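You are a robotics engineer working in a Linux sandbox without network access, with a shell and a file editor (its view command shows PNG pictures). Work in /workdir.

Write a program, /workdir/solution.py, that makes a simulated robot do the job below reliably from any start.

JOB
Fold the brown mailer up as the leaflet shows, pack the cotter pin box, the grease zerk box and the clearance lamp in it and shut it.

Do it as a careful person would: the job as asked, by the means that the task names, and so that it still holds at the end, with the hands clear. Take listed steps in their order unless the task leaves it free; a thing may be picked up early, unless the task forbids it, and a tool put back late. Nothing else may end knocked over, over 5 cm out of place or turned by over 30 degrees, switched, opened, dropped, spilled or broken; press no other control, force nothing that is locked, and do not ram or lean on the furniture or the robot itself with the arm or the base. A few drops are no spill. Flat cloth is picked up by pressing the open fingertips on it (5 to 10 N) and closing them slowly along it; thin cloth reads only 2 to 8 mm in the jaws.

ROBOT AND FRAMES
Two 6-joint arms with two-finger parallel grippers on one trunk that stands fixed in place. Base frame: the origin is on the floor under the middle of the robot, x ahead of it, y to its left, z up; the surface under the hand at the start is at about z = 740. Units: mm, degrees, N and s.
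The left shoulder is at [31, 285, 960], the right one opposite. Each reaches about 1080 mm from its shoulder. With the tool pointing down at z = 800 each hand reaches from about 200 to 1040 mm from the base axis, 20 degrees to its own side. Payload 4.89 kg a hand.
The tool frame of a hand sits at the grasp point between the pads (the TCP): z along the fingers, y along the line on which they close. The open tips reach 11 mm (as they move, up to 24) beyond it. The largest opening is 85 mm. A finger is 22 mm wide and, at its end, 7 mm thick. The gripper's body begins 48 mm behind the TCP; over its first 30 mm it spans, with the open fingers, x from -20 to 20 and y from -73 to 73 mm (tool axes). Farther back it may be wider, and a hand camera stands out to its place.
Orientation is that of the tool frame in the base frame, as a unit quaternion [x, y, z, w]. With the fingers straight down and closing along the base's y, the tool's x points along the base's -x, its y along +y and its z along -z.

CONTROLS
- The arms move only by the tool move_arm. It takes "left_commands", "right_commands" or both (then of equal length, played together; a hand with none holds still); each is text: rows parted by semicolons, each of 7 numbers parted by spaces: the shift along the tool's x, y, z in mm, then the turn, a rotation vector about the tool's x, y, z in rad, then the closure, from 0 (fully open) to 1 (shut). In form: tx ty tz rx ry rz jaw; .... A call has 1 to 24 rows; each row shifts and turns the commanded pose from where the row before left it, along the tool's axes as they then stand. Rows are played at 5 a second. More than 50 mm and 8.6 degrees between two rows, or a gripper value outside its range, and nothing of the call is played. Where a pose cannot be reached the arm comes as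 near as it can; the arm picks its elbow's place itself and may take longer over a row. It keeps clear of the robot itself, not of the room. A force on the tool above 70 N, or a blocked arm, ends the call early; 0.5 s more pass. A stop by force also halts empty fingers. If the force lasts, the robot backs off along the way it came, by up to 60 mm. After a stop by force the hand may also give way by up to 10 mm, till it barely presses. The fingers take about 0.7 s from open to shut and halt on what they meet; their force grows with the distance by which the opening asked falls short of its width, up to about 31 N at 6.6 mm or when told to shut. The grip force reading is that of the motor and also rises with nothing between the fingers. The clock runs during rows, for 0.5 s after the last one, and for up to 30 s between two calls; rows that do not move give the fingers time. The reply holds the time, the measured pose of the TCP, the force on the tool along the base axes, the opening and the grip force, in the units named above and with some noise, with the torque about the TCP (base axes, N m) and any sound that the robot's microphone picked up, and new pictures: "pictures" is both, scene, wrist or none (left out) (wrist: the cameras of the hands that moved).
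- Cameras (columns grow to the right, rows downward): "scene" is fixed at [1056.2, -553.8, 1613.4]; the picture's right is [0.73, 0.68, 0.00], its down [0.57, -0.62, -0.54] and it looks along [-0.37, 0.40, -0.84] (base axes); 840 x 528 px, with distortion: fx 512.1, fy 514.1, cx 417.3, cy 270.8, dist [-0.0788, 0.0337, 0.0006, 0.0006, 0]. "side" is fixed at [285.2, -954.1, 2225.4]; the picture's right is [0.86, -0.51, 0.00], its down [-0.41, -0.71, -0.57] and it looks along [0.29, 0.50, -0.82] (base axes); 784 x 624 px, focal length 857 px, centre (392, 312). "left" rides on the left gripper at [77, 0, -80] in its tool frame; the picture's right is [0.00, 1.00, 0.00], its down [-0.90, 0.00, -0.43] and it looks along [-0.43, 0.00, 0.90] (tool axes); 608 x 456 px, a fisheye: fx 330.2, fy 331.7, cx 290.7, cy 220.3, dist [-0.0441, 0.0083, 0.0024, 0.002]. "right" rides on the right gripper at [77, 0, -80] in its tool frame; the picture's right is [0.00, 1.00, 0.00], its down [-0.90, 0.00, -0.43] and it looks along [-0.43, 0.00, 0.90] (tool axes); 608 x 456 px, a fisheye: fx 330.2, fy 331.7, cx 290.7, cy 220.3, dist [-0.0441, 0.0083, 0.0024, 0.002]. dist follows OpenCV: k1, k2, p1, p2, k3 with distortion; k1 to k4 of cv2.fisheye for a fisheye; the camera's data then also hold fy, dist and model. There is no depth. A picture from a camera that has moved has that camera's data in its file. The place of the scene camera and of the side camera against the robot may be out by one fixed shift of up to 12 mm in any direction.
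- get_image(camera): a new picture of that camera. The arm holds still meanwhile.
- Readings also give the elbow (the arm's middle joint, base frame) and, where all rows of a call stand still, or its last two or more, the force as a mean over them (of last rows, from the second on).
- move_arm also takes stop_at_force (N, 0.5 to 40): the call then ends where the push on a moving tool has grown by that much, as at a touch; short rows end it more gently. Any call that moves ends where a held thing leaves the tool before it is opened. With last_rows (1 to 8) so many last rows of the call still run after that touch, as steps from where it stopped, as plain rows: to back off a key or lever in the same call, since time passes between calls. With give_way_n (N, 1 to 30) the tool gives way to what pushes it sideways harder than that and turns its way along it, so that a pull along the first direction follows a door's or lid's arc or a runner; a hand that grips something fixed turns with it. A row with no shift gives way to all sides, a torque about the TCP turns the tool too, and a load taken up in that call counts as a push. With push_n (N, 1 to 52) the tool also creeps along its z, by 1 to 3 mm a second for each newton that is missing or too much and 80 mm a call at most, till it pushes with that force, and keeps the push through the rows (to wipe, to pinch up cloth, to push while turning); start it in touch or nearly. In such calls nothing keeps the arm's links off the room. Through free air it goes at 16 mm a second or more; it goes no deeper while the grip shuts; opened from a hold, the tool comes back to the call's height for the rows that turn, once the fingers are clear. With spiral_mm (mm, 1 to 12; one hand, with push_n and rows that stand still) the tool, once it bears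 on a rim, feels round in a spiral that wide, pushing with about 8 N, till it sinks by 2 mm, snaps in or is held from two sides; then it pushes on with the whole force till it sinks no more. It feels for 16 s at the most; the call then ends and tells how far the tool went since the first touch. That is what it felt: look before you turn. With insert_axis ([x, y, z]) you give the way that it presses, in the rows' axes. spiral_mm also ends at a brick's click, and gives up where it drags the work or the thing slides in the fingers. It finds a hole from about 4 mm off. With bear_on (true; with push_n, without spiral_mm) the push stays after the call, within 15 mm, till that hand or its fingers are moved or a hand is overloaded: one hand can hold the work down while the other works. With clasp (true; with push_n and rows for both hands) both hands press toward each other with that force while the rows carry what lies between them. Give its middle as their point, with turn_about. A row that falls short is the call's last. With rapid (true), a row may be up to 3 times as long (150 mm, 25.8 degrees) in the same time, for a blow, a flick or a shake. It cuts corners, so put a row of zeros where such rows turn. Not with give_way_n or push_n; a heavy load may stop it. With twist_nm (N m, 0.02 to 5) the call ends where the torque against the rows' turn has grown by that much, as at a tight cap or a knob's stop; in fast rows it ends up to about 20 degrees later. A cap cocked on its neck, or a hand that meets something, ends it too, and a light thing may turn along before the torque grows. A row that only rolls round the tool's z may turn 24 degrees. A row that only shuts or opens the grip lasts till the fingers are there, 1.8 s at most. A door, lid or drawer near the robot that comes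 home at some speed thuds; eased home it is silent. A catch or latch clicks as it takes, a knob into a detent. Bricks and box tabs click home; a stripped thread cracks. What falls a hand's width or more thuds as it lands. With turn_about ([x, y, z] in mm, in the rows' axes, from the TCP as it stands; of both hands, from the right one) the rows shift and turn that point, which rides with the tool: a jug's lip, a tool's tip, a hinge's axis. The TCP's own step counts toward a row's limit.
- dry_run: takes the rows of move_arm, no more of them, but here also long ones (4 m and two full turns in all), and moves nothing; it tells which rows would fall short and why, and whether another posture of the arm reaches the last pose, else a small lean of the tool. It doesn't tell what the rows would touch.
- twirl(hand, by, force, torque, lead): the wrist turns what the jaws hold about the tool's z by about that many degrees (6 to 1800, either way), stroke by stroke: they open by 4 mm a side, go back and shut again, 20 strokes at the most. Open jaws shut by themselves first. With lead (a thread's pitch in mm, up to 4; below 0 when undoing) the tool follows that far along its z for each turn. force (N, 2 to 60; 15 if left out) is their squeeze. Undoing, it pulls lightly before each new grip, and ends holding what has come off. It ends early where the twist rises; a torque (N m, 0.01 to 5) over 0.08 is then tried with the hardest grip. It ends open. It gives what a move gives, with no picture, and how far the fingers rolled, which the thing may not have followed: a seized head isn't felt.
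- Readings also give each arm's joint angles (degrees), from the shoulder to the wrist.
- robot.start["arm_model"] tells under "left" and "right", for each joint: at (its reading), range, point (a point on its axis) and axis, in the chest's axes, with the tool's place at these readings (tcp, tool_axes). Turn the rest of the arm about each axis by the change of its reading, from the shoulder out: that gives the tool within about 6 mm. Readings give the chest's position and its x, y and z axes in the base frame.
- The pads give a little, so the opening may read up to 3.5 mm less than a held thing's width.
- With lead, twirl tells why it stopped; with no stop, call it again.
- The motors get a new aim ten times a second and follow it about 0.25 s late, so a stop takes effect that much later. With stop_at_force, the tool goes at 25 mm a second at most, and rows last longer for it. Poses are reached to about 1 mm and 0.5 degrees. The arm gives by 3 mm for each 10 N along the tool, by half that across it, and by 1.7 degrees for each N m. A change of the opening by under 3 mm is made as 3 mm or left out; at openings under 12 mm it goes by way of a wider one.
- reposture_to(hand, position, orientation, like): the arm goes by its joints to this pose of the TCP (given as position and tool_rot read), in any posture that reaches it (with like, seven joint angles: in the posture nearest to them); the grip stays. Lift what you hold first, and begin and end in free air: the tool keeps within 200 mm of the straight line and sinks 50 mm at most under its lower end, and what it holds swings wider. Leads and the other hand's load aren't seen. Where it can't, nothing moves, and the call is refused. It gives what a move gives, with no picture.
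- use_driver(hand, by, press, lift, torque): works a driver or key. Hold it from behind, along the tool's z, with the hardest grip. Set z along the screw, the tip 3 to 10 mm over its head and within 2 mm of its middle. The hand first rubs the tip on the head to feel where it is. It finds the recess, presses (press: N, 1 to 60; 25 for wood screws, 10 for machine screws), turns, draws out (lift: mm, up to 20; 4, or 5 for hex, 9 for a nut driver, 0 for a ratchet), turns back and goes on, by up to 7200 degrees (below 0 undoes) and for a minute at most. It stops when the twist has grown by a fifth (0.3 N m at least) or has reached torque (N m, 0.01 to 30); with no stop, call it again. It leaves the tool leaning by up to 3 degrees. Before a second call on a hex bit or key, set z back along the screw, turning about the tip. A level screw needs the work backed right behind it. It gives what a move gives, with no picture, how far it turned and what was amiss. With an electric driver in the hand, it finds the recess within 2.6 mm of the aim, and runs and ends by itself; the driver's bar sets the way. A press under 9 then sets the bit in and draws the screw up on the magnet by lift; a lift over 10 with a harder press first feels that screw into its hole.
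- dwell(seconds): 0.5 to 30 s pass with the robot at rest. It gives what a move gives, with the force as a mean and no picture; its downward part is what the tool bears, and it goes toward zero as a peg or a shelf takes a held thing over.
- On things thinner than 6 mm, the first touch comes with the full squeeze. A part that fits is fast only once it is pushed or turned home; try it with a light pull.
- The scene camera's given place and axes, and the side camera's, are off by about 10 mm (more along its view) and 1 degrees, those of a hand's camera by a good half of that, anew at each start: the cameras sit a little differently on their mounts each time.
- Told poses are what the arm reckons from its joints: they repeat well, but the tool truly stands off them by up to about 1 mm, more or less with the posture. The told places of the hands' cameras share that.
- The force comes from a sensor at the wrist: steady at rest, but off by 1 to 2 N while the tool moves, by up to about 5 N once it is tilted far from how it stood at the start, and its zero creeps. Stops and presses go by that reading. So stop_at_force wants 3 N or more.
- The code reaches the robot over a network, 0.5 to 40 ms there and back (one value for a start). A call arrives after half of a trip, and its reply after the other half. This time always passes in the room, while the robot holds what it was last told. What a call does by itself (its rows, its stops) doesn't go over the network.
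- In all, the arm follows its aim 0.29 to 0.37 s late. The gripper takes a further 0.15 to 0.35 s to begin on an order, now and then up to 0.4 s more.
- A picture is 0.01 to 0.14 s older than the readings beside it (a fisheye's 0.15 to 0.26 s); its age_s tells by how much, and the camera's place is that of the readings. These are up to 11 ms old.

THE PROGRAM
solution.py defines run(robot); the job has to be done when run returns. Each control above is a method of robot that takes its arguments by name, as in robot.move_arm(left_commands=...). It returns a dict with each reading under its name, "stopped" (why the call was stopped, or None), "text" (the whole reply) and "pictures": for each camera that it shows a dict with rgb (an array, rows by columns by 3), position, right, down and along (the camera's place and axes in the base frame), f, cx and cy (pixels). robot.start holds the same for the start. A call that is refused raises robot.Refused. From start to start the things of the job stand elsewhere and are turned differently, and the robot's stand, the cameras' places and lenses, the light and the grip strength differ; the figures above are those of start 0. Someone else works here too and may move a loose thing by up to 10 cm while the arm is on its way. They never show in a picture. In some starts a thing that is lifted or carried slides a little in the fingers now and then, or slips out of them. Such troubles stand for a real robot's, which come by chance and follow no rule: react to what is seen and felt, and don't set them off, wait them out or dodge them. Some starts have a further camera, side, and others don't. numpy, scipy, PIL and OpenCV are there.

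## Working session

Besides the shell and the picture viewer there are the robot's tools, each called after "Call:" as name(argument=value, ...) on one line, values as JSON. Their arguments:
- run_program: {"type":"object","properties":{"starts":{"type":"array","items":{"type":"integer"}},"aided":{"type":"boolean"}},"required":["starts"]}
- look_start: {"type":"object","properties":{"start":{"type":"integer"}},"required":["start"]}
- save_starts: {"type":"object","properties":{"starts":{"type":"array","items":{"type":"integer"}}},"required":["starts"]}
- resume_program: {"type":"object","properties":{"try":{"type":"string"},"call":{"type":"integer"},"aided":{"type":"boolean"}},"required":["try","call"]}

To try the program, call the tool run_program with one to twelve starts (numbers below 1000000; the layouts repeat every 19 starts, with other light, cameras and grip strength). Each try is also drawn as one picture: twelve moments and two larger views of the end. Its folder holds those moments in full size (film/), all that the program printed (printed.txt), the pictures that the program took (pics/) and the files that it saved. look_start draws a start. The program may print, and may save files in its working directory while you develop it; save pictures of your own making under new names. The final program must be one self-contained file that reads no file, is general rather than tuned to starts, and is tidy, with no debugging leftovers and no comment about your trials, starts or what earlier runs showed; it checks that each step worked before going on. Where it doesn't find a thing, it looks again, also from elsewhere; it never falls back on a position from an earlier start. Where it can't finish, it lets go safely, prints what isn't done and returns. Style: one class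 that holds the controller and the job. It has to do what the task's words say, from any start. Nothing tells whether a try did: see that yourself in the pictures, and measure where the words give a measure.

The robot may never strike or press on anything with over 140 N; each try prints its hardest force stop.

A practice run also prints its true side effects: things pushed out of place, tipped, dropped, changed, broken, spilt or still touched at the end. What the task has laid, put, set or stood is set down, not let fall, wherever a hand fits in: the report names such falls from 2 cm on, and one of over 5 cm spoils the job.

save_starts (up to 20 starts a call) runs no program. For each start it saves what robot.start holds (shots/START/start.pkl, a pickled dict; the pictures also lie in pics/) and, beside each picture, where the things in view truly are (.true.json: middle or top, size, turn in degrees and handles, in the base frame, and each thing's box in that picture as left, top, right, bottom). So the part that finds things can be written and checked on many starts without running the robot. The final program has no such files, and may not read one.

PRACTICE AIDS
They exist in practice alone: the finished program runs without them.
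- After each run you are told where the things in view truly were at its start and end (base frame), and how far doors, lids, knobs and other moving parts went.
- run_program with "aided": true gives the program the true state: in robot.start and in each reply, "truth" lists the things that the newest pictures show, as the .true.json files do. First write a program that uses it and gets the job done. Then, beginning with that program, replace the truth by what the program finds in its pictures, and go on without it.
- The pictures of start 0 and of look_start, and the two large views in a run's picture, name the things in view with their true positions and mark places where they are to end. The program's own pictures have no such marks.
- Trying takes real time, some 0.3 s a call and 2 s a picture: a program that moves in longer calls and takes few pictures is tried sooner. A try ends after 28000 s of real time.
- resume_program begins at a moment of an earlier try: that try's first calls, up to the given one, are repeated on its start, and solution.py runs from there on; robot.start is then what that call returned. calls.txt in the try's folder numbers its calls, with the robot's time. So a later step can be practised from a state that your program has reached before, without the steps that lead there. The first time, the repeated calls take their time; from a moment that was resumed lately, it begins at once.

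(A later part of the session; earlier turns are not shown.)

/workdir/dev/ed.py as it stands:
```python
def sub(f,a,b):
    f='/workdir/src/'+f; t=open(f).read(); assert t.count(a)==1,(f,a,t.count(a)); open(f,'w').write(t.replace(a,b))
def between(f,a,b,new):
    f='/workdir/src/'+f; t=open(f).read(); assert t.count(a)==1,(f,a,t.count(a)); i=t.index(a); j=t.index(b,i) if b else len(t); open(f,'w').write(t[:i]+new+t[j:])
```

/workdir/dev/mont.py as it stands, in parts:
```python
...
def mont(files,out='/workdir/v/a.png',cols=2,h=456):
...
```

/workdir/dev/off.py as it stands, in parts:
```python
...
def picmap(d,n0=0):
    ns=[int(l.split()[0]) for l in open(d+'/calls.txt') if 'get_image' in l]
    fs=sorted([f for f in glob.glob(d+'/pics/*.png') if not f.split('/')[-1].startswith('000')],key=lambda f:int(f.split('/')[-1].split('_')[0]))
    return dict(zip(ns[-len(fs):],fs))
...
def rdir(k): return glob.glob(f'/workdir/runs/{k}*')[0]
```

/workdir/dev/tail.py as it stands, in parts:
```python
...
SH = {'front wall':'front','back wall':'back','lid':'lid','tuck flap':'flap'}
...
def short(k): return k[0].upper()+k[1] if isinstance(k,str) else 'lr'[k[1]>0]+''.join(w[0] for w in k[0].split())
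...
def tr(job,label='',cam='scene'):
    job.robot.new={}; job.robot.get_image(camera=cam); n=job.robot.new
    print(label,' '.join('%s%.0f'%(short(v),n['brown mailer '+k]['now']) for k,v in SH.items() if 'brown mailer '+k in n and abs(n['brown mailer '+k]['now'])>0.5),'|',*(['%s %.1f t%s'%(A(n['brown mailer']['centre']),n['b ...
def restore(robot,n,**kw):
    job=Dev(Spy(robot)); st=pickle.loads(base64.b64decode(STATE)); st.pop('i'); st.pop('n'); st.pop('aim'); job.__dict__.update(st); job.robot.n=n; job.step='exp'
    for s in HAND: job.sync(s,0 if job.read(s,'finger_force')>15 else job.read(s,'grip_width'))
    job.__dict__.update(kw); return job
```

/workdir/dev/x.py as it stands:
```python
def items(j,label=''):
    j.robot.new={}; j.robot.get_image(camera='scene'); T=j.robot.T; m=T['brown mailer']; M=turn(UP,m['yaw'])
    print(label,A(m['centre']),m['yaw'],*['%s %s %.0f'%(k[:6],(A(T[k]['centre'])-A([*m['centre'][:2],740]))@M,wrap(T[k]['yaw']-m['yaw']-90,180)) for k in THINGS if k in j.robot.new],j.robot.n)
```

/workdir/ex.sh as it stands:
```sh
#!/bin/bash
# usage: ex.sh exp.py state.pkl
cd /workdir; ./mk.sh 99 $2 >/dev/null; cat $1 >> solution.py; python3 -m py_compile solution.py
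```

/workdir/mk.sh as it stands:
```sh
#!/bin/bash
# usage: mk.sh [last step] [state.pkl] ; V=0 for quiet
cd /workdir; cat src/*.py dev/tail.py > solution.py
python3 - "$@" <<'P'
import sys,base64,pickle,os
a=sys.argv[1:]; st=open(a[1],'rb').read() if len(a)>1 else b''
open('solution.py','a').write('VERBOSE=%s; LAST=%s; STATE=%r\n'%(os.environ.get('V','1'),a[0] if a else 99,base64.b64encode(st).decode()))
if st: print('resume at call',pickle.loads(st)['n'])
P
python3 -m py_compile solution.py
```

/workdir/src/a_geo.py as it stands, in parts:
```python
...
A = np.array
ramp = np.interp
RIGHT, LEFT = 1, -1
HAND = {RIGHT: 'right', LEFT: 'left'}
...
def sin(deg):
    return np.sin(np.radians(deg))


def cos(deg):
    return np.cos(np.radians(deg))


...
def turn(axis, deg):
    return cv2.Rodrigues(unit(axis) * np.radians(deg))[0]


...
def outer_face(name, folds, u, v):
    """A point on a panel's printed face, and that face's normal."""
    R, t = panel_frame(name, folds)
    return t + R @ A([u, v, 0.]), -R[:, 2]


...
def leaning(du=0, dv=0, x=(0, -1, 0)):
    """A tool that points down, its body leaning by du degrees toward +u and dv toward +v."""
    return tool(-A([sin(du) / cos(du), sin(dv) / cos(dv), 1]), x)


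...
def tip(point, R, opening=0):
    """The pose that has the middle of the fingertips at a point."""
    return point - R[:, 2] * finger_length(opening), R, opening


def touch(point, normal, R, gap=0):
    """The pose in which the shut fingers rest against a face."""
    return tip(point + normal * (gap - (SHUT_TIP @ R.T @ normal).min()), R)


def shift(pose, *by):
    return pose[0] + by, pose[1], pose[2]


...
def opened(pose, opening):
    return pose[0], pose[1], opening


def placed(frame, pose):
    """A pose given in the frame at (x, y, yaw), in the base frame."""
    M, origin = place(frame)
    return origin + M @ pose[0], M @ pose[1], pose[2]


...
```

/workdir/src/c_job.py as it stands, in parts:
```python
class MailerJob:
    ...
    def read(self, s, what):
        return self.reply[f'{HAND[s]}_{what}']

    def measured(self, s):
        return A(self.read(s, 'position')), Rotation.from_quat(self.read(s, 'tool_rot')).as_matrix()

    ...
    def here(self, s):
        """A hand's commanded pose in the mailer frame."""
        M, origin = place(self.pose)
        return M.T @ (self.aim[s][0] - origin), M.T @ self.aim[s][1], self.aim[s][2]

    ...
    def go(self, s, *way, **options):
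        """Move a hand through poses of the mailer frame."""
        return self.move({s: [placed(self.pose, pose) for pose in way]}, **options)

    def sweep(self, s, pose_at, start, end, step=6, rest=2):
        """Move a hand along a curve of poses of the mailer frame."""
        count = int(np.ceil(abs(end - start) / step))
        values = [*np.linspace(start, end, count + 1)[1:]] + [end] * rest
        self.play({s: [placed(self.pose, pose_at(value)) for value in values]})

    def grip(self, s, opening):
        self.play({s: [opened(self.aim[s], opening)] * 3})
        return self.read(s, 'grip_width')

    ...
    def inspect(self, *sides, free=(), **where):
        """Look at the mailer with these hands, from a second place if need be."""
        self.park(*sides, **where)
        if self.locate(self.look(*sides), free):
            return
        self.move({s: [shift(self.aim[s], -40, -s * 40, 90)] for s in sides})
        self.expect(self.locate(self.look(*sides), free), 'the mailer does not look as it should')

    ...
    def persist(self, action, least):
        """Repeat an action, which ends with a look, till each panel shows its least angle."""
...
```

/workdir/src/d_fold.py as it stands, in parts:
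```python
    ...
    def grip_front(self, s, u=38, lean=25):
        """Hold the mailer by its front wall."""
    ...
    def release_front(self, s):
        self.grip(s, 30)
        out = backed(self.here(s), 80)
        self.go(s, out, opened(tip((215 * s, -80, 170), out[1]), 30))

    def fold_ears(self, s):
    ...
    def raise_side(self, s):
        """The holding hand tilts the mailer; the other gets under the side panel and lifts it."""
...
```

```bash
cd /workdir; for k in 6 10 11 13 15 17 18; do echo "== $k"; sed -n '/== 7/,$p' runs/047_start$k/log.txt | grep -E "^# [0-9]|nudge/|/nudge" | cut -c1-120 | grep -vE "loc ok.* Li-?[0-9]/\?$"; done
```

```text
== 6
# 297 spot cotter 55 [-54.4   5.3  -1.6] err [ 1.4 -0.4 -0.8] z3
303 t548 clear_wall/nudge r [578.9 -96.1 780.9] F[ 0.9 -0.4 -0.9] w0.0 f26.4
304 t550 clear_wall/nudge l [575.2  72.5 807.1] F[ 1.6 -0.5  0.7] w0.0 f23.9
305 t554 clear_wall/nudge l [574.6  72.7 785.7] F[ 1.3 -0.6  1.5] w0.0 f24.1
306 t555 clear_wall/nudge l [573.5  66.2 785.8] F[2.  4.2 9.1] w0.0 f23.8
307 t556 clear_wall/nudge l [572.6  65.1 822.5] F[ 1.  -0.5  0.4] w0.0 f24.2
308 t558 clear_wall/nudge r [ 562.4 -227.5  910.7] F[ 0.1 -0.4 -0.8] w0.0 f26.2
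# 312 spot cotter 48 [-46.9   4.4  -2.4] err [ 1.6  0.  -0.5] z3
# 321 spot grease 57 [56.   6.8 -1.6] err [-0.6  0.9 -0.8] z3
# 340 loc ok [575.6  25.5 -88.4] 0.96 err [ 0.6  1.5 -0.4] Li-1/? lw90/90
# 362 loc ok [577.1  26.1 -88.4] 0.98 err [ 1.1  2.1 -0.4] Li-1/? Fl50/51 rw88/91 lw90/90
# 374 loc ok [570.5  26.  -87.9] 0.94 err [-0.5  1.   0.1] Li90/?
# 381 loc ok [570.6  26.5 -88. ] 0.85 err [-0.4  1.5 -0. ] Li90/?
== 10
# 283 spot cotter 56 [-56.3   0.4  -0.1] err [ 0.2  0.9 -1. ] z3
289 t526 clear_wall/nudge r [ 636.7 -141.2  780.9] F[ 0.  -0.3  0.9] w0.0 f20.0
290 t528 clear_wall/nudge l [622.   29.3 807.3] F[-0.3 -0.2  0.8] w0.0 f18.9
291 t532 clear_wall/nudge l [622.4  29.7 785.9] F[-0.3 -0.1  2.1] w0.0 f18.7
292 t533 clear_wall/nudge l [626.2  22.1 785.7] F[-2.2  3.8  7.8] w0.0 f18.4
293 t534 clear_wall/nudge l [626.5  21.1 822.2] F[ 0.  -0.4  0.6] w0.0 f18.7
294 t536 clear_wall/nudge r [ 622.4 -272.3  910.6] F[-0.5 -0.4  0.9] w0.0 f20.1
# 298 spot cotter 51 [-49.    4.2   2.9] err [ 0.3  1.  -0.9] z3
# 307 spot grease 59 [57.6  6.2 -2.5] err [-0.  -1.4 -2.3] z3
313 t561 clear_wall/nudge l [623.9 102.5 780.4] F[ 0.9 -0.5 -0.5] w0.0 f18.2
314 t563 clear_wall/nudge r [635.7 -69.5 807.8] F[ 0.1  0.3 -0.7] w0.0 f20.6
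315 t567 clear_wall/nudge r [635.5 -69.7 785.3] F[ 0.6 -0.1  0.5] w0.0 f19.9
316 t568 clear_wall/nudge r [632.3 -60.8 785.5] F[ 0.8 -2.2  5. ] w0.0 f20.2
317 t569 clear_wall/nudge r [631.5 -61.  822.3] F[ 0.3  0.  -0.4] w0.0 f20.1
318 t571 clear_wall/nudge l [595.8 230.6 910. ] F[ 1.2 -1.  -0.6] w0.0 f18.7
# 322 spot grease 51 [48.5  4.  -3.9] err [-0.9 -1.2 -1.8] z3
# 341 loc ok [631.7 -19.9 -86.8] 0.97 err [1.7 0.1 0.2] Li-1/? lw92/92
# 363 loc ok [631.2 -19.6 -86.6] 0.97 err [1.2 0.4 0.4] Li-0/? Fl48/50 rw91/92 lw92/92
# 374 loc ok [623.9 -19.5 -85.8] 0.84 err [ 0.9 -0.5  0.2] Li91/?
# 381 loc ok [623.9 -19.4 -85.8] 0.85 err [ 0.9 -0.4  0.2] Li91/?
== 11
# 316 spot cotter 51 [-50.1   3.6  -2. ] err [-0.2 -0.5 -1.5] z3
# 325 spot grease 56 [55.5  8.  -0.8] err [-0.1  0.1 -1.3] z3
# 344 loc ok [580.7 -56.7 -87.4] 0.97 err [1.7 1.3 0.6] Li-2/? lw93/92
# 366 loc ok [581.8 -56.6 -87.3] 0.97 err [0.8 1.4 0.7] Li-2/? Fl52/52 rw90/93 lw93/92
# 379 loc ok [573.7 -56.2 -86.7] 0.96 err [ 0.7 -0.2  0.3] Li91/?
# 386 loc ok [574.  -55.7 -86.8] 0.96 err [1.  0.3 0.2] Li92/?
== 13
# 317 spot cotter 50 [-49.6   7.2  -0.8] err [ 0.6 -0.7 -0.3] z3
# 326 spot grease 56 [55.5  2.8 -1.1] err [ 0.1 -0.8 -0.5] z3
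# 345 loc ok [580.   57.3 -88.2] 0.97 err [2.  0.3 0.8] Li-2/? lw92/91
# 367 loc ok [582.4  58.  -87.8] 0.98 err [1.4 1.  0.2] Li-2/? Fl51/51 rw89/91 lw91/91
# 379 loc ok [574.4  58.2 -88. ] 0.99 err [ 0.4  0.2 -0. ] Li90/?
# 386 loc ok [574.3  58.2 -87.9] 0.91 err [0.3 0.2 0.1] Li90/?
== 15
# 307 spot cotter 52 [-51.    4.9  -2. ] err [ 1.3 -1.2 -1.3] z3
# 316 spot grease 53 [51.9  2.3 -2.1] err [ 0.6  1.  -1.3] z3
# 335 loc ok [630.9   1.1 -86.5] 0.99 err [0.9 0.1 0.5] Li-2/? lw92/92
# 357 loc ok [632.    2.  -86.2] 0.98 err [ 2.   1.  -0.2] Li-1/? Fl51/52 rw92/94 lw91/92
# 369 loc ok [621.9   1.6 -85.7] 0.97 err [ 0.9 -0.4  0.3] Li91/?
# 376 loc ok [621.9   1.5 -85.7] 0.92 err [ 0.9 -0.5  0.3] Li92/?
== 17
# 317 spot cotter 56 [-55.4   4.   -1.6] err [-0.3  0.4 -0.9] z3
323 t568 clear_wall/nudge r [ 626.3 -186.1  780.4] F[ 0.5 -2.   2. ] w0.0 f23.8
324 t570 clear_wall/nudge l [619.2 -15.7 807.1] F[0.9 0.9 0.5] w0.0 f22.3
325 t574 clear_wall/nudge l [618.8 -15.7 785.8] F[1.2 1.2 1.2] w0.0 f22.2
326 t575 clear_wall/nudge l [621.2 -22.7 785.5] F[-1.   5.3  7.8] w0.0 f22.7
327 t576 clear_wall/nudge l [620.8 -23.5 822.3] F[1.1 1.1 0.3] w0.0 f22.2
328 t578 clear_wall/nudge r [ 610.7 -316.8  910.8] F[ 0.9 -1.7  1.9] w0.0 f24.2
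# 332 spot cotter 49 [-48.3   5.6  -0.8] err [-0.3  0.2 -0.1] z3
# 341 spot grease 57 [56.5  5.3 -1.5] err [-0.1  0.1 -0.9] z3
347 t603 clear_wall/nudge l [620.2  59.6 780.5] F[-0.1 -0.9 -0.6] w0.0 f22.0
348 t605 clear_wall/nudge r [ 624.6 -112.4  806.2] F[-0.8  1.7  0.6] w0.0 f23.9
349 t608 clear_wall/nudge r [ 623.8 -112.7  785.5] F[-0.6  1.3  0.9] w0.0 f24.2
350 t610 clear_wall/nudge r [ 624.3 -106.4  785.2] F[-0.9 -3.1  8.5] w0.0 f23.4
351 t611 clear_wall/nudge r [ 623.3 -105.6  822.1] F[-0.7  0.5  0.1] w0.0 f23.6
352 t613 clear_wall/nudge l [594.2 188.7 910.4] F[ 0.2 -1.4 -1.7] w0.0 f22.7
# 356 spot grease 52 [50.   5.4 -3.2] err [-0.2  1.5 -2.5] z3
# 375 loc ok [622.7 -60.1 -88. ] 0.96 err [ 0.7  0.9 -0. ] Li-1/? lw90/91
# 397 loc ok [622.3 -59.5 -87.6] 0.97 err [0.3 1.5 0.4] Li-1/? Fl51/51 rw90/94 lw90/91
# 409 loc ok [614.6 -61.  -87.4] 0.84 err [-0.4 -1.   0.6] Li91/?
# 416 loc ok [614.6 -61.5 -87.4] 0.85 err [-0.4 -1.5  0.6] Li92/?
== 18
# 331 spot cotter 55 [-54.    6.1  -1.1] err [-0.1 -0.4 -0.9] z3
# 340 spot grease 58 [57.1  6.1  0.6] err [-0.8  0.6 -0.3] z3
346 t595 clear_wall/nudge l [622.6  55.6 780.3] F[ 3.   1.6 -1.1] w0.0 f23.6
347 t597 clear_wall/nudge r [ 631.7 -115.8  806.4] F[ 0.  -0.6  0.3] w0.0 f22.4
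348 t600 clear_wall/nudge r [ 631.3 -116.6  785.5] F[ 0.1 -0.4  1. ] w0.0 f23.1
349 t602 clear_wall/nudge r [ 629.2 -108.6  785.6] F[ 1.2 -3.8  6.8] w0.0 f22.3
350 t603 clear_wall/nudge r [ 628.2 -108.2  822.4] F[ 0.2 -0.4 -0.9] w0.0 f22.0
351 t605 clear_wall/nudge l [597.6 184.7 909.1] F[ 2.2  1.5 -1.5] w0.0 f23.3
# 355 spot grease 50 [48.5  4.5 -1.7] err [ 0.3  0.1 -2.6] z3
# 374 loc ok [628.3 -65.4 -87.9] 0.96 err [1.3 0.6 0.1] Li-1/? lw92/92
# 396 loc ok [628.6 -65.8 -88. ] 0.95 err [ 0.6  0.2 -0. ] Li-1/? Fl51/51 rw88/91 lw91/92
# 408 loc ok [617.8 -67.  -87.7] 0.94 err [ 0.8 -1.   0.3] Li91/?
# 415 loc ok [617.7 -67.  -87.8] 0.88 err [ 0.7 -1.   0.2] Li92/?
```

```bash
cd /workdir/dev; ls ../runs/047_start16/film; python3 - <<'E'
from off import *; from mont import mont
d=rdir('047_start16'); m=picmap(d); fs=sorted(glob.glob(d+'/film/*.png'))
mont([m[109],m[144],m[181]]+fs[6:9],cols=3,h=420)
E
for k in 6 11 13; do grep -A0 "raise_side l" ../runs/047_start$k/log.txt | cut -c1-110; grep "grip_front l" ../runs/047_start$k/log.txt | head -2 | cut -c1-110; done
```

```text
00_0s.png
01_25s.png
02_43s.png
03_70s.png
04_103s.png
05_137s.png
06_172s.png
07_219s.png
08_273s.png
09_338s.png
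10_400s.png
11_451s.png
130 t261 close/raise_side l [513.8  78.6 804.6] F[-2.1 -0.1  1.4] w2.8 f28.9
--
132 t264 close/raise_side l [514.2  70.5 797.6] F[-1.2  0.6  0.4] w2.8 f28.6
--
178 t358 close/raise_side l [539.6 326.7 770.4] F[-2.1  0.4  1.1] w0.0 f27.5
--
180 t362 close/raise_side l [540.8 282.5 770.3] F[-2.4  0.3  0.6] w0.0 f27.5
--
182 t367 close/raise_side l [545.7 131.5 884. ] F[-2.   1.1  0.7] w0.0 f27.4
107 t206 lock_side/grip_front l [513.6  69.9 798.1] F[-1.5  0.2  0.2] w38.0 f0.1
109 t209 lock_side/grip_front l [513.7  70.1 797.6] F[-2.1 -0.2  1.8] w2.8 f29.1
151 t287 close/raise_side l [517.6  -3.3 804.4] F[1.3 1.1 2.6] w3.0 f15.9
--
153 t290 close/raise_side l [517.6 -11.7 797.5] F[0.7 0.4 2.7] w3.0 f15.8
--
199 t384 close/raise_side l [541.5 244.3 770.8] F[1.3 1.6 3.3] w0.0 f17.0
--
201 t388 close/raise_side l [543.2 198.6 770.3] F[1.6 1.3 3. ] w0.0 f16.9
--
203 t393 close/raise_side l [550.5  47.6 882.6] F[1.6 1.9 2.7] w0.0 f17.5
128 t233 lock_side/grip_front l [517.2 -11.8 798.4] F[ 0.9 -0.2  2.1] w38.1 f0.3
130 t236 lock_side/grip_front l [517.9 -11.4 797.9] F[ 0.7 -0.5  4.1] w3.0 f16.3
151 t290 close/raise_side l [515.4 111.3 805.4] F[-0.2  0.9 -1. ] w2.8 f29.0
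--
153 t293 close/raise_side l [515.2 103.4 798.1] F[-0.9  1.4 -0.9] w2.8 f28.8
--
198 t385 close/raise_side l [546.  358.6 770.8] F[-0.9  0.4 -1.3] w0.0 f27.4
--
200 t389 close/raise_side l [546.4 313.5 771. ] F[-1.2  0.4 -1.9] w0.0 f27.2
--
202 t394 close/raise_side l [550.5 162.1 883.4] F[-0.3  1.2 -1.8] w0.0 f27.3
128 t235 lock_side/grip_front l [514.3 102.4 798.9] F[ 0.   0.5 -0.8] w38.0 f0.0
130 t238 lock_side/grip_front l [514.2 103.2 798.3] F[-1.4  2.   3. ] w2.8 f29.0
```

View /workdir/v/a.png

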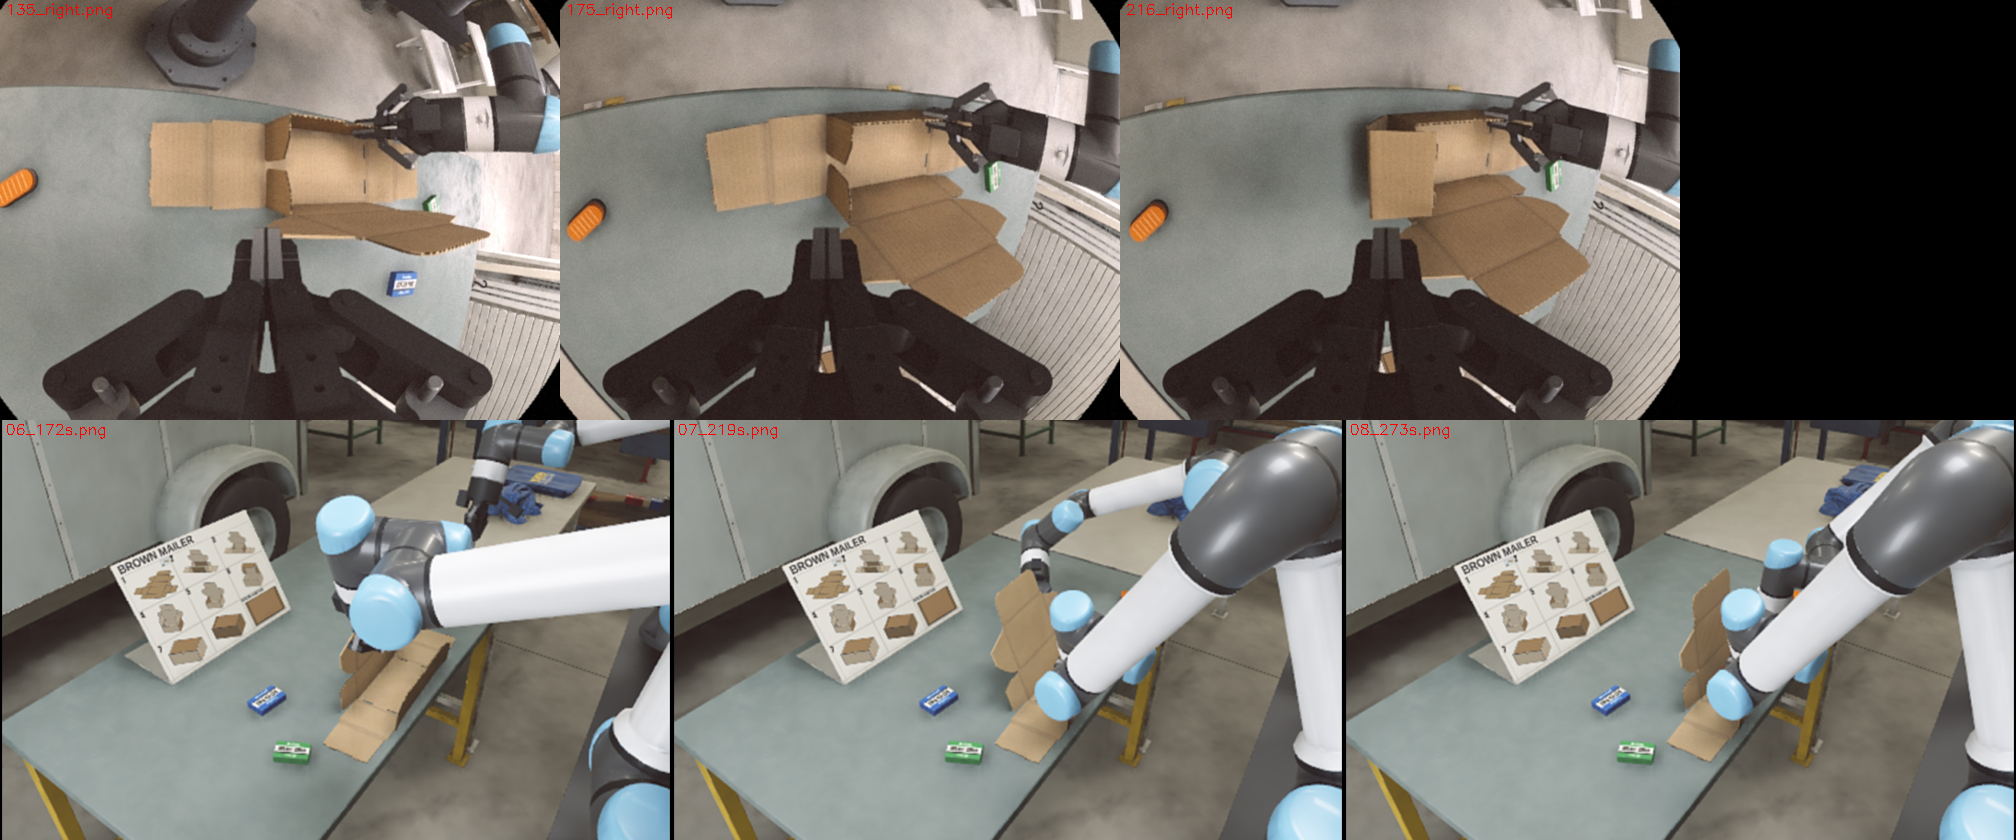

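```bash
cd /workdir; sed -n '/== 2/,/== 3/p' runs/047_start13/log.txt | grep -E "roll_side|press_rim|>>" | cut -c1-150 | head -24; cat > dev/e1.py <<'E'
def run(robot):
    j=restore(robot,109,pose=A([575.5,57.8,-87.1])); s=RIGHT
    j.folds.update({('front ear',1):90,('back ear',1):90})
    old=j.play
    def play(paths,**k):
        r=old(paths,**k); j.robot.new={}; j.robot.get_image(camera='scene'); n=j.robot.new
        print(j.robot.n,list(paths),'L',j.read(-1,'position'),j.read(-1,'ft_force'),'R',j.read(1,'position')[1:],*['%s %s'%(k[12:],A(n[k]['centre'])) for k in ('brown mailer','brown mailer right outer wall','brown mailer right inner wall','brown mailer front wall') if k in n],n.get('brown mailer',{}).get('tilt'))
        return r
    j.play=play
    j.raise_side(s)
E
./ex.sh dev/e1.py runs/047_start16/state2.pkl
```

```text
155 t298 close/roll_side r [569.2 -42.6 893.1] F[-0.2 -0.8 -0.2] w0.0 f26.8
156 t300 close/roll_side r [570.  -50.1 873.1] F[ 0.6 -1.5  0.9] w58.4 f0.1
157 t304 close/roll_side r [569.7 -28.2 806.7] F[0.6 0.  1.9] w58.9 f0.5
158 t306 close/roll_side r [569.3 -19.7 793.5] F[0.5 0.1 1.2] w46.8 f0.4
159 t307 close/roll_side r [569.3 -24.5 786.7] F[ 0.8 -0.1  1.3] w37.2 f1.1
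160 t309 close/roll_side r [569.4 -28.9 780.5] F[-0.5 -0.7  0.8] w29.1 f1.6
161 t310 close/roll_side r [569.6 -31.9 779.9] F[0.  0.2 4.2] w23.6 f12.0
162 t312 close/roll_side r [569.8 -37.9 780.2] F[-1.3 -2.5  5.5] w9.2 f25.9
163 t314 roll_side/grip r [569.8 -37.9 780.3] F[0.2 0.1 0. ] w11.2 f0.0
164 t318 close/roll_side r [570.  -37.4 768.9] F[ 0.3 -0.3  1.6] w11.2 f0.5
      >> heard: click, click
      >> stopped in row 15 (right hand): the force on the tool changed by as much as was asked; the commanded pose now lies on the row's line, as far 
165 t319 close/roll_side r [569.8 -37.8 768.9] F[0.8 0.5 2.7] w11.2 f0.1
166 t320 roll_side/grip r [569.7 -37.8 768.9] F[0.4 0.3 2.7] w26.4 f0.1
167 t322 close/roll_side r [569.2 -39.1 855.2] F[ 0.4 -0.2 -0.6] w26.4 f0.2
168 t323 close/press_rim r [569.5 -35.  846.9] F[ 0.  -0.2 -0.1] w0.0 f25.2
169 t327 close/press_rim r [569.7 -34.4 839.9] F[-0.1 -0.5  2.5] w0.0 f25.6
      >> stopped in row 13 (right hand): the force on the tool changed by as much as was asked; the commanded pose now lies on the row's line, as far 
170 t328 close/press_rim r [ 515.9 -160.8  932.5] F[ 0.2  0.4 -0.3] w0.0 f24.7
```

Call:
resume_program(try="047_start16", call=109, aided=true)

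```text
start 16: the program ran to its end; ended at 241 s after 10 calls; force stops 0; side effects: order box front is still touched; picture: runs/048_start16/film.png
truly, at the start (base frame, mm): brown mailer middle [655.0, 54.0, 741.0], turned -89.0 degrees; cotter pin box middle [787.0, 277.0, 748.0], turned 83.0 degrees; brown mailer inside top [659.0, 54.0, 743.0], turned -89.0 degrees; grease zerk box middle [645.0, 369.0, 748.0], turned -153.0 degrees; clearance lamp middle [621.0, -373.0, 748.0], turned 118.0 degrees; brown mailer right inner wall middle [658.0, -160.0, 741.0], turned to 0.0 degrees (shut 90.0, open 0.0); brown mailer right wall top middle [658.0, -120.0, 741.0], turned to 0.0 degrees (shut 90.0, open 0.0); brown mailer right outer wall middle [657.0, -81.0, 741.0], turned to -0.0 degrees (shut 90.0, open 0.0); brown mailer right front ear middle [565.0, -67.0, 741.0], turned to -0.0 degrees (shut 90.0, open 0.0); brown mailer right back ear middle [748.0, -64.0, 741.0], turned to 0.0 degrees (shut 90.0, open 0.0); brown mailer left inner wall middle [651.0, 268.0, 741.0], turned to 0.0 degrees (shut 90.0, open 0.0); brown mailer left wall top middle [652.0, 229.0, 741.0], turned to 0.0 degrees (shut 90.0, open 0.0); brown mailer right lid wing middle [841.0, -57.0, 741.0], turned to 0.0 degrees (shut 90.0, open 0.0); brown mailer left front ear middle [561.0, 173.0, 741.0], turned to -0.0 degrees (shut 90.0, open 0.0); brown mailer left outer wall middle [652.0, 189.0, 741.0], turned to -0.0 degrees (shut 90.0, open 0.0); brown mailer front wall middle [562.0, 53.0, 741.0], turned to -0.0 degrees (shut 90.0, open 0.0)
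truly, at the end (base frame, mm): brown mailer middle [576.0, 57.0, 742.0], turned -87.0 degrees; cotter pin box middle [787.0, 277.0, 748.0], turned 83.0 degrees; brown mailer inside top [580.0, 57.0, 743.0], turned -87.0 degrees; grease zerk box middle [645.0, 369.0, 748.0], turned -153.0 degrees; clearance lamp middle [621.0, -373.0, 748.0], turned 118.0 degrees; brown mailer front wall middle [520.0, 54.0, 778.0], turned to 89.9 degrees (shut 90.0, open 0.0); brown mailer left front ear middle [511.0, 174.0, 777.0], turned to -5.6 degrees (shut 90.0, open 0.0); brown mailer right lid wing middle [656.0, -54.0, 868.0], turned to 1.4 degrees (shut 90.0, open 0.0); brown mailer right front ear middle [550.0, -40.0, 777.0], turned to 89.9 degrees (shut 90.0, open 0.0); brown mailer left outer wall middle [570.0, 191.0, 742.0], turned to 0.4 degrees (shut 90.0, open 0.0); brown mailer right back ear middle [618.0, -37.0, 780.0], turned to 89.2 degrees (shut 90.0, open 0.0); brown mailer back wall middle [638.0, 60.0, 778.0], turned to 81.3 degrees (shut 90.0, open 0.0); brown mailer left back ear middle [636.0, 179.0, 776.0], turned to -9.6 degrees (shut 90.0, open 0.0); brown mailer lid middle [651.0, 60.0, 868.0], turned to 0.9 degrees (shut 90.0, open 0.0); brown mailer right outer wall middle [583.0, -78.0, 742.0], turned to 0.0 degrees (shut 90.0, open 0.0); brown mailer left wall top middle [568.0, 231.0, 742.0], turned to -0.4 degrees (shut 90.0, open 0.0)
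truly, parts that move: brown mailer right inner wall turns from 90 (shut) to 0 (open) degrees: 0 at the start, 0 to 0.1 on the way, 0 at the end; brown mailer right wall top turns from 90 (shut) to 0 (open) degrees: 0 at the start, 0 to 0.1 on the way, 0.1 at the end; brown mailer right outer wall turns from 90 (shut) to 0 (open) degrees: -0 at the start, -0.1 to -0 on the way, 0 at the end; brown mailer right front ear turns from 90 (shut) to 0 (open) degrees: -0 at the start, -17 to 154.9 on the way, 89.9 at the end; brown mailer right back ear turns from 90 (shut) to 0 (open) degrees: 0 at the start, -22.7 to 156.1 on the way, 89.2 at the end; brown mailer left inner wall turns from 90 (shut) to 0 (open) degrees: 0 at the start, 0 to 0.7 on the way, 0.4 at the end; brown mailer left wall top turns from 90 (shut) to 0 (open) degrees: 0 at the start, -0.6 to 0 on the way, -0.4 at the end; brown mailer right lid wing turns from 90 (shut) to 0 (open) degrees: 0 at the start, -0.5 to 1.5 on the way, 1.4 at the end
111 [1] L [516.1, 102.3, 797.2] [0.3, -0.5, -0.3] R [-245.8, 770.9]  [575.  58. 742.]  right inner wall [ 586. -156.  742.]  front wall [518.  55. 778.] 0
113 [-1] L [516.0, 110.7, 803.8] [0.0, -0.3, 0.1] R [-245.6, 771.1]  [575.  61. 743.]  right inner wall [ 586. -153.  747.]  front wall [519.  59. 779.] 1
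115 [1] L [516.0, 110.8, 803.9] [0.1, -0.4, -0.4] R [-201.1, 770.9]  [575.  61. 743.]  right outer wall [582. -74. 746.]  right inner wall [ 586. -153.  747.]  front wall [519.  59. 780.] 1
117 [-1] L [517.4, 104.0, 803.6] [-1.8, 6.8, 16.1] R [-201.1, 771.1]  [576.  57. 742.]  right outer wall [583. -78. 742.]  right inner wall [ 587. -157.  742.]  front wall [520.  54. 778.] 0
119 [1] L [517.4, 103.6, 803.6] [-1.6, 5.1, 16.3] R [-48.9, 882.8]  [576.  57. 742.]  right outer wall [583. -78. 742.]  front wall [520.  54. 778.] 0
```

```bash
cd /workdir/dev; cat > /tmp/e.py <<'E'
from ed import *
between('d_fold.py','    def raise_side(self','    # Packing','''    def regrip_front(self, s):
        self.release_front(s)
        self.inspect(*HAND, free=('back', 'lid'))
        self.grip_front(s)

    def get_under(self, s, start):
        """The holding hand tilts the mailer, so that a finger gets under the side panel.

        Returns False if the mailer slid in the holding hand meanwhile.
        """
        seat = self.here(-s)

        def tilted(angle):
            Q, pivot = turn((0, -s, 0), angle), A([-99 * s, 0, 0])
            return pivot + Q @ (seat[0] - pivot), Q @ seat[1], 0
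        self.go(s, shift(start, 45 * s, 0, 60), shift(start, 45 * s, 0, 0))
        level = self.measured(-s)[0][2]
        self.sweep(-s, tilted, 0, 8, 2)
        self.go(s, start, step=15)
        self.sweep(-s, tilted, 8, 0, 2)
        if self.measured(-s)[0][2] < level + 2.5:
            return True
        self.go(s, shift(start, 45 * s, 0, 0), shift(start, 45 * s, 0, 90))
        return False

    def raise_side(self, s):
        R = leaning(45 * s, 0)

        def under(angle):
            if angle > 45:
                return touch(*outer_face(('outer', s), {('outer', s): angle}, 223.2 * s, -25), R)
            rim, _ = outer_face(('outer', s), {('outer', s): angle}, 248.2 * s, -25)
            depth = ramp(angle, (14, 45), (18, 25))
            return tip(rim + (s * 0.707 * (12 - depth), 0, -0.707 * (12 + depth) - 1.5), R)
        for _ in range(4):
            if self.get_under(s, under(14)):
                self.sweep(s, under, 14, 97)
                return
            self.regrip_front(-s)
        raise RuntimeError('the front wall keeps sliding in the fingers')

    def roll_side(self, s):
        """Roll the upright side panel over the ears."""
        def over(angle, opening=58):
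            R = leaning(s * ramp(angle, (100, 150), (15, 0)), -5)
            rim = min(0.75 * angle, 90)
            normal = A([s * cos(angle), 0, sin(angle)])
            point = (A([s * (98.2 - 6.8 * sin(rim)), -5, 74.6 + 6.8 * cos(rim)]) + 1.5 * normal
                     + ramp(angle, (0, 90, 180), (50, 48, 45)) * A([-s * sin(angle), 0, cos(angle)]))
            outline = A([(x, s * y, z) for x in (-10, 10) for y, z in ((-3.5, 0), (3.5, 0), (8.5, -6))])
            point = point - normal * (outline @ R.T @ normal).min()
            return tip(point - R[:, 1] * s * (opening / 2 + 3.5), R, opening)
        self.go(s, over(15, 0))
        self.play({s: [placed(self.pose, over(35))] * 6})
        self.sweep(s, over, 35, 125)

    def regain_side(self, s):
        """Straddle a rolled side wall that has sprung back, and push it upright again."""
        def astride(angle, part=0):
            R, opening = leaning(35 * s * (1 - part), -5), 85 - 39 * part
            u = s * (158.7 - 30 * part)
            point, _ = outer_face(('outer', s), {('outer', s): angle}, u, -5)
            return tip(point + R[:, 1] * s * opening / 2, R, opening)
        first = self.folds['outer', s] - 8
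        self.go(s, shift(astride(first), 50 * s, 0, 90), shift(astride(first), 35 * s, 0, 0))
        self.go(s, astride(first), step=12)
        self.sweep(s, astride, first, 89, 5)
        self.sweep(s, lambda part: astride(89, part), 0, 1, 0.1)

    def pinch_side(self, s):
        """Pinch the rolled wall and press its tabs home with the palm."""
        R = leaning(0, -5)
        self.clicked = False
        for opening, w in ((46, 32), (37, 24), (29, 17), (20, 14)):
            self.play({s: [placed(self.pose, tip((s * (100 - opening / 2), -5, w), R, opening))] * 4})
        for _ in range(3):
            self.play({s: [placed(self.pose, tip((95 * s, -5, 14), R))] * 6})
            if not 6 < self.read(s, 'grip_width') < 14:
                break
            self.folds.update({('outer', s): 90, ('rim', s): 92, ('inner', s): 88})
            self.grip(s, 11)
            self.go(s, opened(tip((95 * s, -5, -8), R), 11), step=1.5, stop_at_force=22)
            self.play({s: [self.aim[s]] * 3})
            if self.clicked:
                break
            self.go(s, opened(tip((92 * s, -5, 14), R), 16))
        self.grip(s, 26)
        self.go(s, opened(tip((95 * s, -5, 92), R), 26))
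        if self.clicked:
            self.play({s: [placed(self.pose, tip((91 * s, -5, 84), R))] * 5})
            self.go(s, tip((91 * s, -5, 65), R), step=1.5, stop_at_force=20)
        self.go(s, shift(self.here(s), 0, -10, 45), tip((215 * s, -60, 170), R))

    def close_side(self, s):
        if self.folds.get(('inner', s)):
            self.regain_side(s)
        else:
            self.raise_side(s)
            self.roll_side(s)
        self.pinch_side(s)
        if not self.clicked and self.folds.get(('inner', s)):
            self.folds.update({('outer', s): 50, ('rim', s): 65, ('inner', s): 55})
        self.inspect(s, free=('back', 'lid', ('outer', s)))
        if self.folds['outer', s] < 80:
            self.regrip_front(-s)
        else:
            self.folds.update({('rim', s): 92, ('inner', s): 88})

    def lock_side(self, s):
        self.grip_front(-s)
        self.inspect(s, free=('back', 'lid'))
        self.persist(lambda: self.fold_ears(s), {('front ear', s): 70, ('back ear', s): 70})
        self.persist(lambda: self.close_side(s), {('outer', s): 80})
        self.release_front(-s)
        self.inspect(*HAND, free=('back', 'lid'))

''')
E
PYTHONPATH=. python3 /tmp/e.py; cd ..; cat > dev/e1.py <<'E'
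def run(robot):
    j=restore(robot,181,pose=A([577.2,54.8,-87.])); s=RIGHT
    j.folds.update({('front ear',1):90,('back ear',1):90,('outer',1):50,('rim',1):65,('inner',1):55})
    tr(j,'start'); tr(j,'',cam='right')
    j.regrip_front(-s); tr(j,'regrip')
    old=j.play
    def play(paths,**k):
        r=old(paths,**k); j.robot.new={}
        if s in paths and j.here(s)[0][2]<130:
            j.robot.get_image(camera='scene'); j.robot.get_image(camera='left'); n=j.robot.new
            print(j.robot.n,j.here(s)[0],j.read(1,'ft_force'),j.read(1,'grip_width'),j.read(1,'finger_force'),*['%s%.0f'%(short(v),n['brown mailer '+k]['now']) for k,v in SH.items() if 'brown mailer '+k in n and (v[1]==1 or v in('front','back'))],n.get('brown mailer',{}).get('centre'),j.clicked)
        return r
    j.play=play
    j.close_side(s)
E
./ex.sh dev/e1.py runs/047_start16/state2.pkl
```

```text
(no output)
```

Call:
resume_program(try="047_start16", call=181, aided=true)

```text
start 16: the program ran to its end; ended at 452 s after 101 calls; force stops 0; side effects: order box front is still touched; picture: runs/049_start16/film.png
truly, at the start (base frame, mm): brown mailer middle [655.0, 54.0, 741.0], turned -89.0 degrees; cotter pin box middle [787.0, 277.0, 748.0], turned 83.0 degrees; brown mailer inside top [659.0, 54.0, 743.0], turned -89.0 degrees; grease zerk box middle [645.0, 369.0, 748.0], turned -153.0 degrees; clearance lamp middle [621.0, -373.0, 748.0], turned 118.0 degrees; brown mailer right inner wall middle [658.0, -160.0, 741.0], turned to 0.0 degrees (shut 90.0, open 0.0); brown mailer right wall top middle [658.0, -120.0, 741.0], turned to 0.0 degrees (shut 90.0, open 0.0); brown mailer right outer wall middle [657.0, -81.0, 741.0], turned to -0.0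 degrees (shut 90.0, open 0.0); brown mailer right front ear middle [565.0, -67.0, 741.0], turned to -0.0 degrees (shut 90.0, open 0.0); brown mailer right back ear middle [748.0, -64.0, 741.0], turned to 0.0 degrees (shut 90.0, open 0.0); brown mailer left inner wall middle [651.0, 268.0, 741.0], turned to 0.0 degrees (shut 90.0, open 0.0); brown mailer left wall top middle [652.0, 229.0, 741.0], turned to 0.0 degrees (shut 90.0, open 0.0); brown mailer right lid wing middle [841.0, -57.0, 741.0], turned to 0.0 degrees (shut 90.0, open 0.0); brown mailer left front ear middle [561.0, 173.0, 741.0], turned to -0.0 degrees (shut 90.0, open 0.0); brown mailer left outer wall middle [652.0, 189.0, 741.0], turned to -0.0 degrees (shut 90.0, open 0.0); brown mailer front wall middle [562.0, 53.0, 741.0], turned to -0.0 degrees (shut 90.0, open 0.0)
truly, at the end (base frame, mm): brown mailer middle [579.0, 56.0, 742.0], turned -87.0 degrees; cotter pin box middle [787.0, 277.0, 748.0], turned 83.0 degrees; brown mailer inside top [583.0, 56.0, 743.0], turned -87.0 degrees; grease zerk box middle [645.0, 369.0, 748.0], turned -153.0 degrees; clearance lamp middle [621.0, -373.0, 748.0], turned 118.0 degrees; brown mailer front wall middle [522.0, 53.0, 778.0], turned to 89.9 degrees (shut 90.0, open 0.0); brown mailer left front ear middle [514.0, 173.0, 777.0], turned to -5.5 degrees (shut 90.0, open 0.0); brown mailer left outer wall middle [572.0, 191.0, 742.0], turned to 0.0 degrees (shut 90.0, open 0.0); brown mailer back wall middle [641.0, 59.0, 778.0], turned to 80.2 degrees (shut 90.0, open 0.0); brown mailer left back ear middle [639.0, 179.0, 775.0], turned to -9.4 degrees (shut 90.0, open 0.0); brown mailer right front ear middle [552.0, -41.0, 777.0], turned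 to 89.5 degrees (shut 90.0, open 0.0); brown mailer left wall top middle [570.0, 231.0, 742.0], turned to 1.0 degrees (shut 90.0, open 0.0); brown mailer lid middle [656.0, 60.0, 868.0], turned to 0.4 degrees (shut 90.0, open 0.0); brown mailer left lid wing middle [651.0, 174.0, 867.0], turned to 0.0 degrees (shut 90.0, open 0.0); brown mailer right inner wall middle [584.0, -54.0, 818.0], turned to 71.5 degrees (shut 90.0, open 0.0); brown mailer right back ear middle [621.0, -38.0, 780.0], turned to 88.1 degrees (shut 90.0, open 0.0)
truly, parts that move: brown mailer right inner wall turns from 90 (shut) to 0 (open) degrees: 0 at the start, 0 to 120.2 on the way, 71.5 at the end; brown mailer right wall top turns from 90 (shut) to 0 (open) degrees: 0 at the start, 0 to 70.8 on the way, 37.4 at the end; brown mailer right outer wall turns from 90 (shut) to 0 (open) degrees: -0 at the start, -0 to 90.4 on the way, 51.4 at the end; brown mailer right front ear turns from 90 (shut) to 0 (open) degrees: -0 at the start, -0 to 90.8 on the way, 89.5 at the end; brown mailer right back ear turns from 90 (shut) to 0 (open) degrees: 0 at the start, 0 to 93.3 on the way, 88.1 at the end; brown mailer left inner wall turns from 90 (shut) to 0 (open) degrees: 0 at the start, 0 to 0.4 on the way, 0.4 at the end; brown mailer left wall top turns from 90 (shut) to 0 (open) degrees: 0 at the start, -0.4 to 2.2 on the way, 1 at the end; brown mailer right lid wing turns from 90 (shut) to 0 (open) degrees: 0 at the start, 0 to 1.5 on the way, 1.4 at the end
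8.0, 57.0, 742.0] False
212 [81.5 -7.  46.8] [0.5, -0.5, 0.0] 36.4 0.9 Fr90 Ba80 rfe90 ro89 rr52 ri100 rw1 [578.0, 57.0, 742.0] False
215 [85.5 -7.1 40.5] [-0.2, -0.6, 0.3] 29.9 0.6 Fr90 Ba80 rfe90 ro90 rr56 ri105 rw1 [578.0, 57.0, 742.0] False
218 [90.  -7.1 38. ] [-0.4, 0.8, -0.3] 20.1 0.9 Fr90 Ba80 rfe90 ro90 rr58 ri112 rw1 [578.0, 56.0, 742.0] False
221 [95.  -7.1 37.9] [-0.1, 0.6, -0.5] 9.2 38.6 Fr90 Ba80 rfe90 rbe90 ro90 rr60 ri120 rw1 [578.0, 56.0, 742.0] False
224 [95.  -7.1 37.9] [-0.5, 1.8, -0.3] 11.2 0.4 Fr90 Ba81 rfe90 rbe90 ro90 rr59 ri120 rw1 [578.0, 56.0, 742.0] False
227 [94.2 -6.8 32. ] [-0.3, 0.7, 1.3] 11.2 0.7 Fr90 Ba81 rfe90 rbe90 ro90 rr62 ri116 rw1 [578.0, 56.0, 742.0] False
230 [94.2 -6.8 32. ] [0.4, 0.6, 1.9] 11.2 0.5 Fr90 Ba81 rfe90 rbe90 ro90 rr62 ri116 rw1 [578.0, 56.0, 742.0] False
233 [92.  -7.1 37.9] [0.3, 0.5, -1.5] 16.3 0.5 Fr90 Ba81 rfe90 rbe90 ro90 rr59 ri115 rw1 [578.0, 56.0, 742.0] False
236 [95.  -7.1 37.9] [-1.1, 2.4, -0.7] 9.2 38.7 Fr90 Ba81 rfe90 rbe90 ro90 rr60 ri119 rw1 [578.0, 56.0, 742.0] False
239 [95.  -7.1 37.9] [-0.1, 0.9, -0.8] 11.2 0.8 Fr90 Ba81 rfe90 rbe90 ro90 rr60 ri119 rw1 [578.0, 56.0, 742.0] False
242 [94.6 -6.8 31.8] [-0.9, 0.5, 1.9] 11.2 0.1 Fr90 Ba82 rfe90 rbe90 ro90 rr65 ri114 rw1 [578.0, 56.0, 742.0] False
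245 [94.6 -6.8 31.8] [-0.1, 2.7, 1.9] 11.2 0.3 Fr90 Ba82 rfe90 rbe90 ro90 rr65 ri114 rw1 [578.0, 56.0, 742.0] False
248 [92.  -7.1 37.9] [0.3, 0.4, -1.6] 16.0 0.7 Fr90 Ba82 rfe90 rbe90 ro90 rr61 ri114 rw1 [578.0, 56.0, 742.0] False
251 [95.  -7.1 37.9] [-0.1, 2.8, -0.9] 9.2 39.0 Fr90 Ba82 rfe90 rbe90 ro90 rr62 ri118 rw1 [578.0, 56.0, 742.0] False
254 [95.  -7.1 37.9] [0.5, 0.8, -1.5] 11.2 0.2 Fr90 Ba82 rfe90 rbe90 ro90 rr61 ri118 rw1 [578.0, 56.0, 742.0] False
257 [95.1 -6.3 31.4] [-0.3, 0.0, 2.2] 11.2 0.4 Fr90 Ba82 rfe90 rbe90 ro90 rr67 ri112 rw1 [578.0, 56.0, 742.0] False
260 [95.1 -6.3 31.4] [1.7, 1.0, 1.9] 11.2 0.0 Fr90 Ba82 rfe90 rbe90 ro90 rr67 ri112 rw1 [577.0, 56.0, 742.0] False
263 [92.  -7.1 37.9] [0.7, 0.8, -1.8] 16.0 0.4 Fr90 Ba82 rfe90 rbe90 ro90 rr63 ri112 rw1 [578.0, 56.0, 742.0] False
266 [92.  -7.1 37.9] [0.1, 0.7, -0.8] 26.5 0.6 Fr90 Ba82 rfe90 ro90 rr60 ri110 rw1 [578.0, 56.0, 742.0] False
269 [ 95.   -7.1 115.9] [0.7, -0.2, -1.1] 25.8 0.2 Fr90 Ba82 rfe90 rbe88 ro52 rr37 ri72 rw1 [578.0, 57.0, 742.0] False
273 loc ok [578.1  54.6 -86.9] 0.87 err [ 0.1 -2.4  0.1] Ba82/81 Li0/0 ro52/? ri55/72
279 loc ok [578.5  56.1 -87. ] 0.82 err [ 0.5 -0.9 -0. ] Ba82/? Li0/? rr65/37 ri55/72
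```

```bash
cd /workdir; for d in runs/043_* runs/047_*; do echo -n "$d: "; sed -n '/== 1/,/== 3/p' $d/log.txt | grep -oE "^# [0-9]+ loc.*" | grep -oE "Ba[0-9]+/[0-9?]+" | tr '\n' ' '; echo; done; sed -n '/== 1/,/== 2/p' runs/047_start16/log.txt | grep -E "overfold|hold_down|loc" | cut -c1-140
```

```text
runs/043_start0: Ba42/41 Ba84/? Ba84/83 Ba84/83 Ba88/88 Ba89/? 
runs/043_start1: Ba43/40 Ba85/? Ba83/82 Ba83/83 Ba88/88 Ba89/? 
runs/043_start2: Ba43/41 Ba85/? Ba83/82 Ba84/83 Ba88/88 Ba89/? 
runs/043_start5: Ba42/41 Ba84/? Ba83/82 Ba84/83 Ba88/88 Ba89/? 
runs/043_start6: 
runs/043_start9: Ba43/41 Ba84/? Ba83/82 Ba85/84 Ba88/88 Ba89/? 
runs/047_start10: Ba42/41 Ba85/? Ba83/82 Ba85/84 Ba88/88 Ba89/? 
runs/047_start11: Ba40/38 Ba85/? Ba85/84 Ba86/86 Ba89/88 Ba89/? 
runs/047_start13: Ba41/41 Ba85/? Ba84/82 Ba86/84 Ba88/88 Ba89/? 
runs/047_start15: Ba43/41 Ba85/? Ba85/84 Ba84/84 Ba88/88 Ba89/? 
runs/047_start16: Ba44/40 Ba84/? Ba84/83 Ba84/83 Ba81/80 Ba83/82 Ba81/79 
runs/047_start17: Ba43/41 Ba84/? Ba82/83 Ba84/83 Ba87/88 Ba88/? 
runs/047_start18: Ba43/41 Ba85/? Ba82/82 Ba84/84 Ba88/88 Ba89/? 
runs/047_start6: Ba43/40 Ba85/? Ba84/83 Ba84/83 Ba88/88 Ba89/? 
49 t70 raise_back/hold_down l [563.8 134.  775.7] F[-0.2  0.2 -0.3] w0.0 f31.5
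50 t73 raise_back/hold_down l [564.2 134.2 763.3] F[0.7 0.3 1.7] w0.0 f31.4
51 t75 raise_back/hold_down l [564.2 134.5 762.9] F[-4.9 -1.1 34.3] w0.0 f31.6
# 57 loc ok [570.3  55.1 -88.1] 0.89 err [-0.7 -1.9 -0.1] Ba44/40 Li-4/1
# 64 loc ok [570.1  54.5 -88. ] 0.88 err [-0.9 -2.5 -0. ] Fr51/50 Li-4/1
67 t109 overfold_walls/hold_down l [563.  256.3 781.1] F[ 0.5 -0.4 -0.2] w0.0 f31.2
68 t111 overfold_walls/hold_down l [563.2 256.4 765.6] F[ 0.2 -0.1  2.6] w0.0 f30.8
69 t113 overfold_walls/hold_down l [563.5 256.8 763.8] F[-8.3 -2.  39.1] w0.0 f31.3
70 t118 overfold_walls/overfold_back r [803.4 -17.5 852.3] F[ 2.1 -0.5  0.3] w0.0 f31.2
71 t122 overfold_walls/overfold_back r [521.7 -25.3 917.2] F[ 3.  -0.5  0.5] w0.0 f31.0
72 t124 overfold_walls/overfold_back r [606.2  -8.7 810.7] F[ 3.7 -1.2  2.6] w0.0 f30.9
73 t126 overfold_walls/overfold_back r [590.7  -8.1 801.3] F[11.7  1.9 13.2] w0.0 f30.7
74 t137 overfold_back/wait 
75 t140 overfold_walls/overfold_back r [664.9  -7.5 811. ] F[ 3.2 -0.2  1.1] w0.0 f31.3
76 t144 overfold_walls/overfold_back r [ 578.1 -186.2  962. ] F[ 1.5 -0.5 -1.1] w0.0 f30.9
77 t146 overfold_walls/overfold_front r [449.1  13.5 797.6] F[-0.8 -0.2 -2.2] w0.0 f30.8
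78 t151 overfold_walls/overfold_front r [555.5  12.6 802.3] F[-2.7 -0.4 12.3] w0.0 f28.9
79 t162 overfold_front/wait 
80 t166 overfold_walls/overfold_front r [467.   13.5 813. ] F[ 0.  -0.3 -1.7] w0.0 f30.5
81 t167 overfold_walls/overfold_front r [459.3 -46.4 891.9] F[-0.1 -0.1 -2.2] w0.0 f31.3
82 t168 overfold_walls/let_up l [562.9 255.3 793.9] F[-0.1  0.1 -0.9] w0.0 f31.7
# 87 loc ok [575.4  57.2 -87. ] 0.77 err [ 0.4  0.2 -0. ] Fr110/? Ba84/? Li2/?
```

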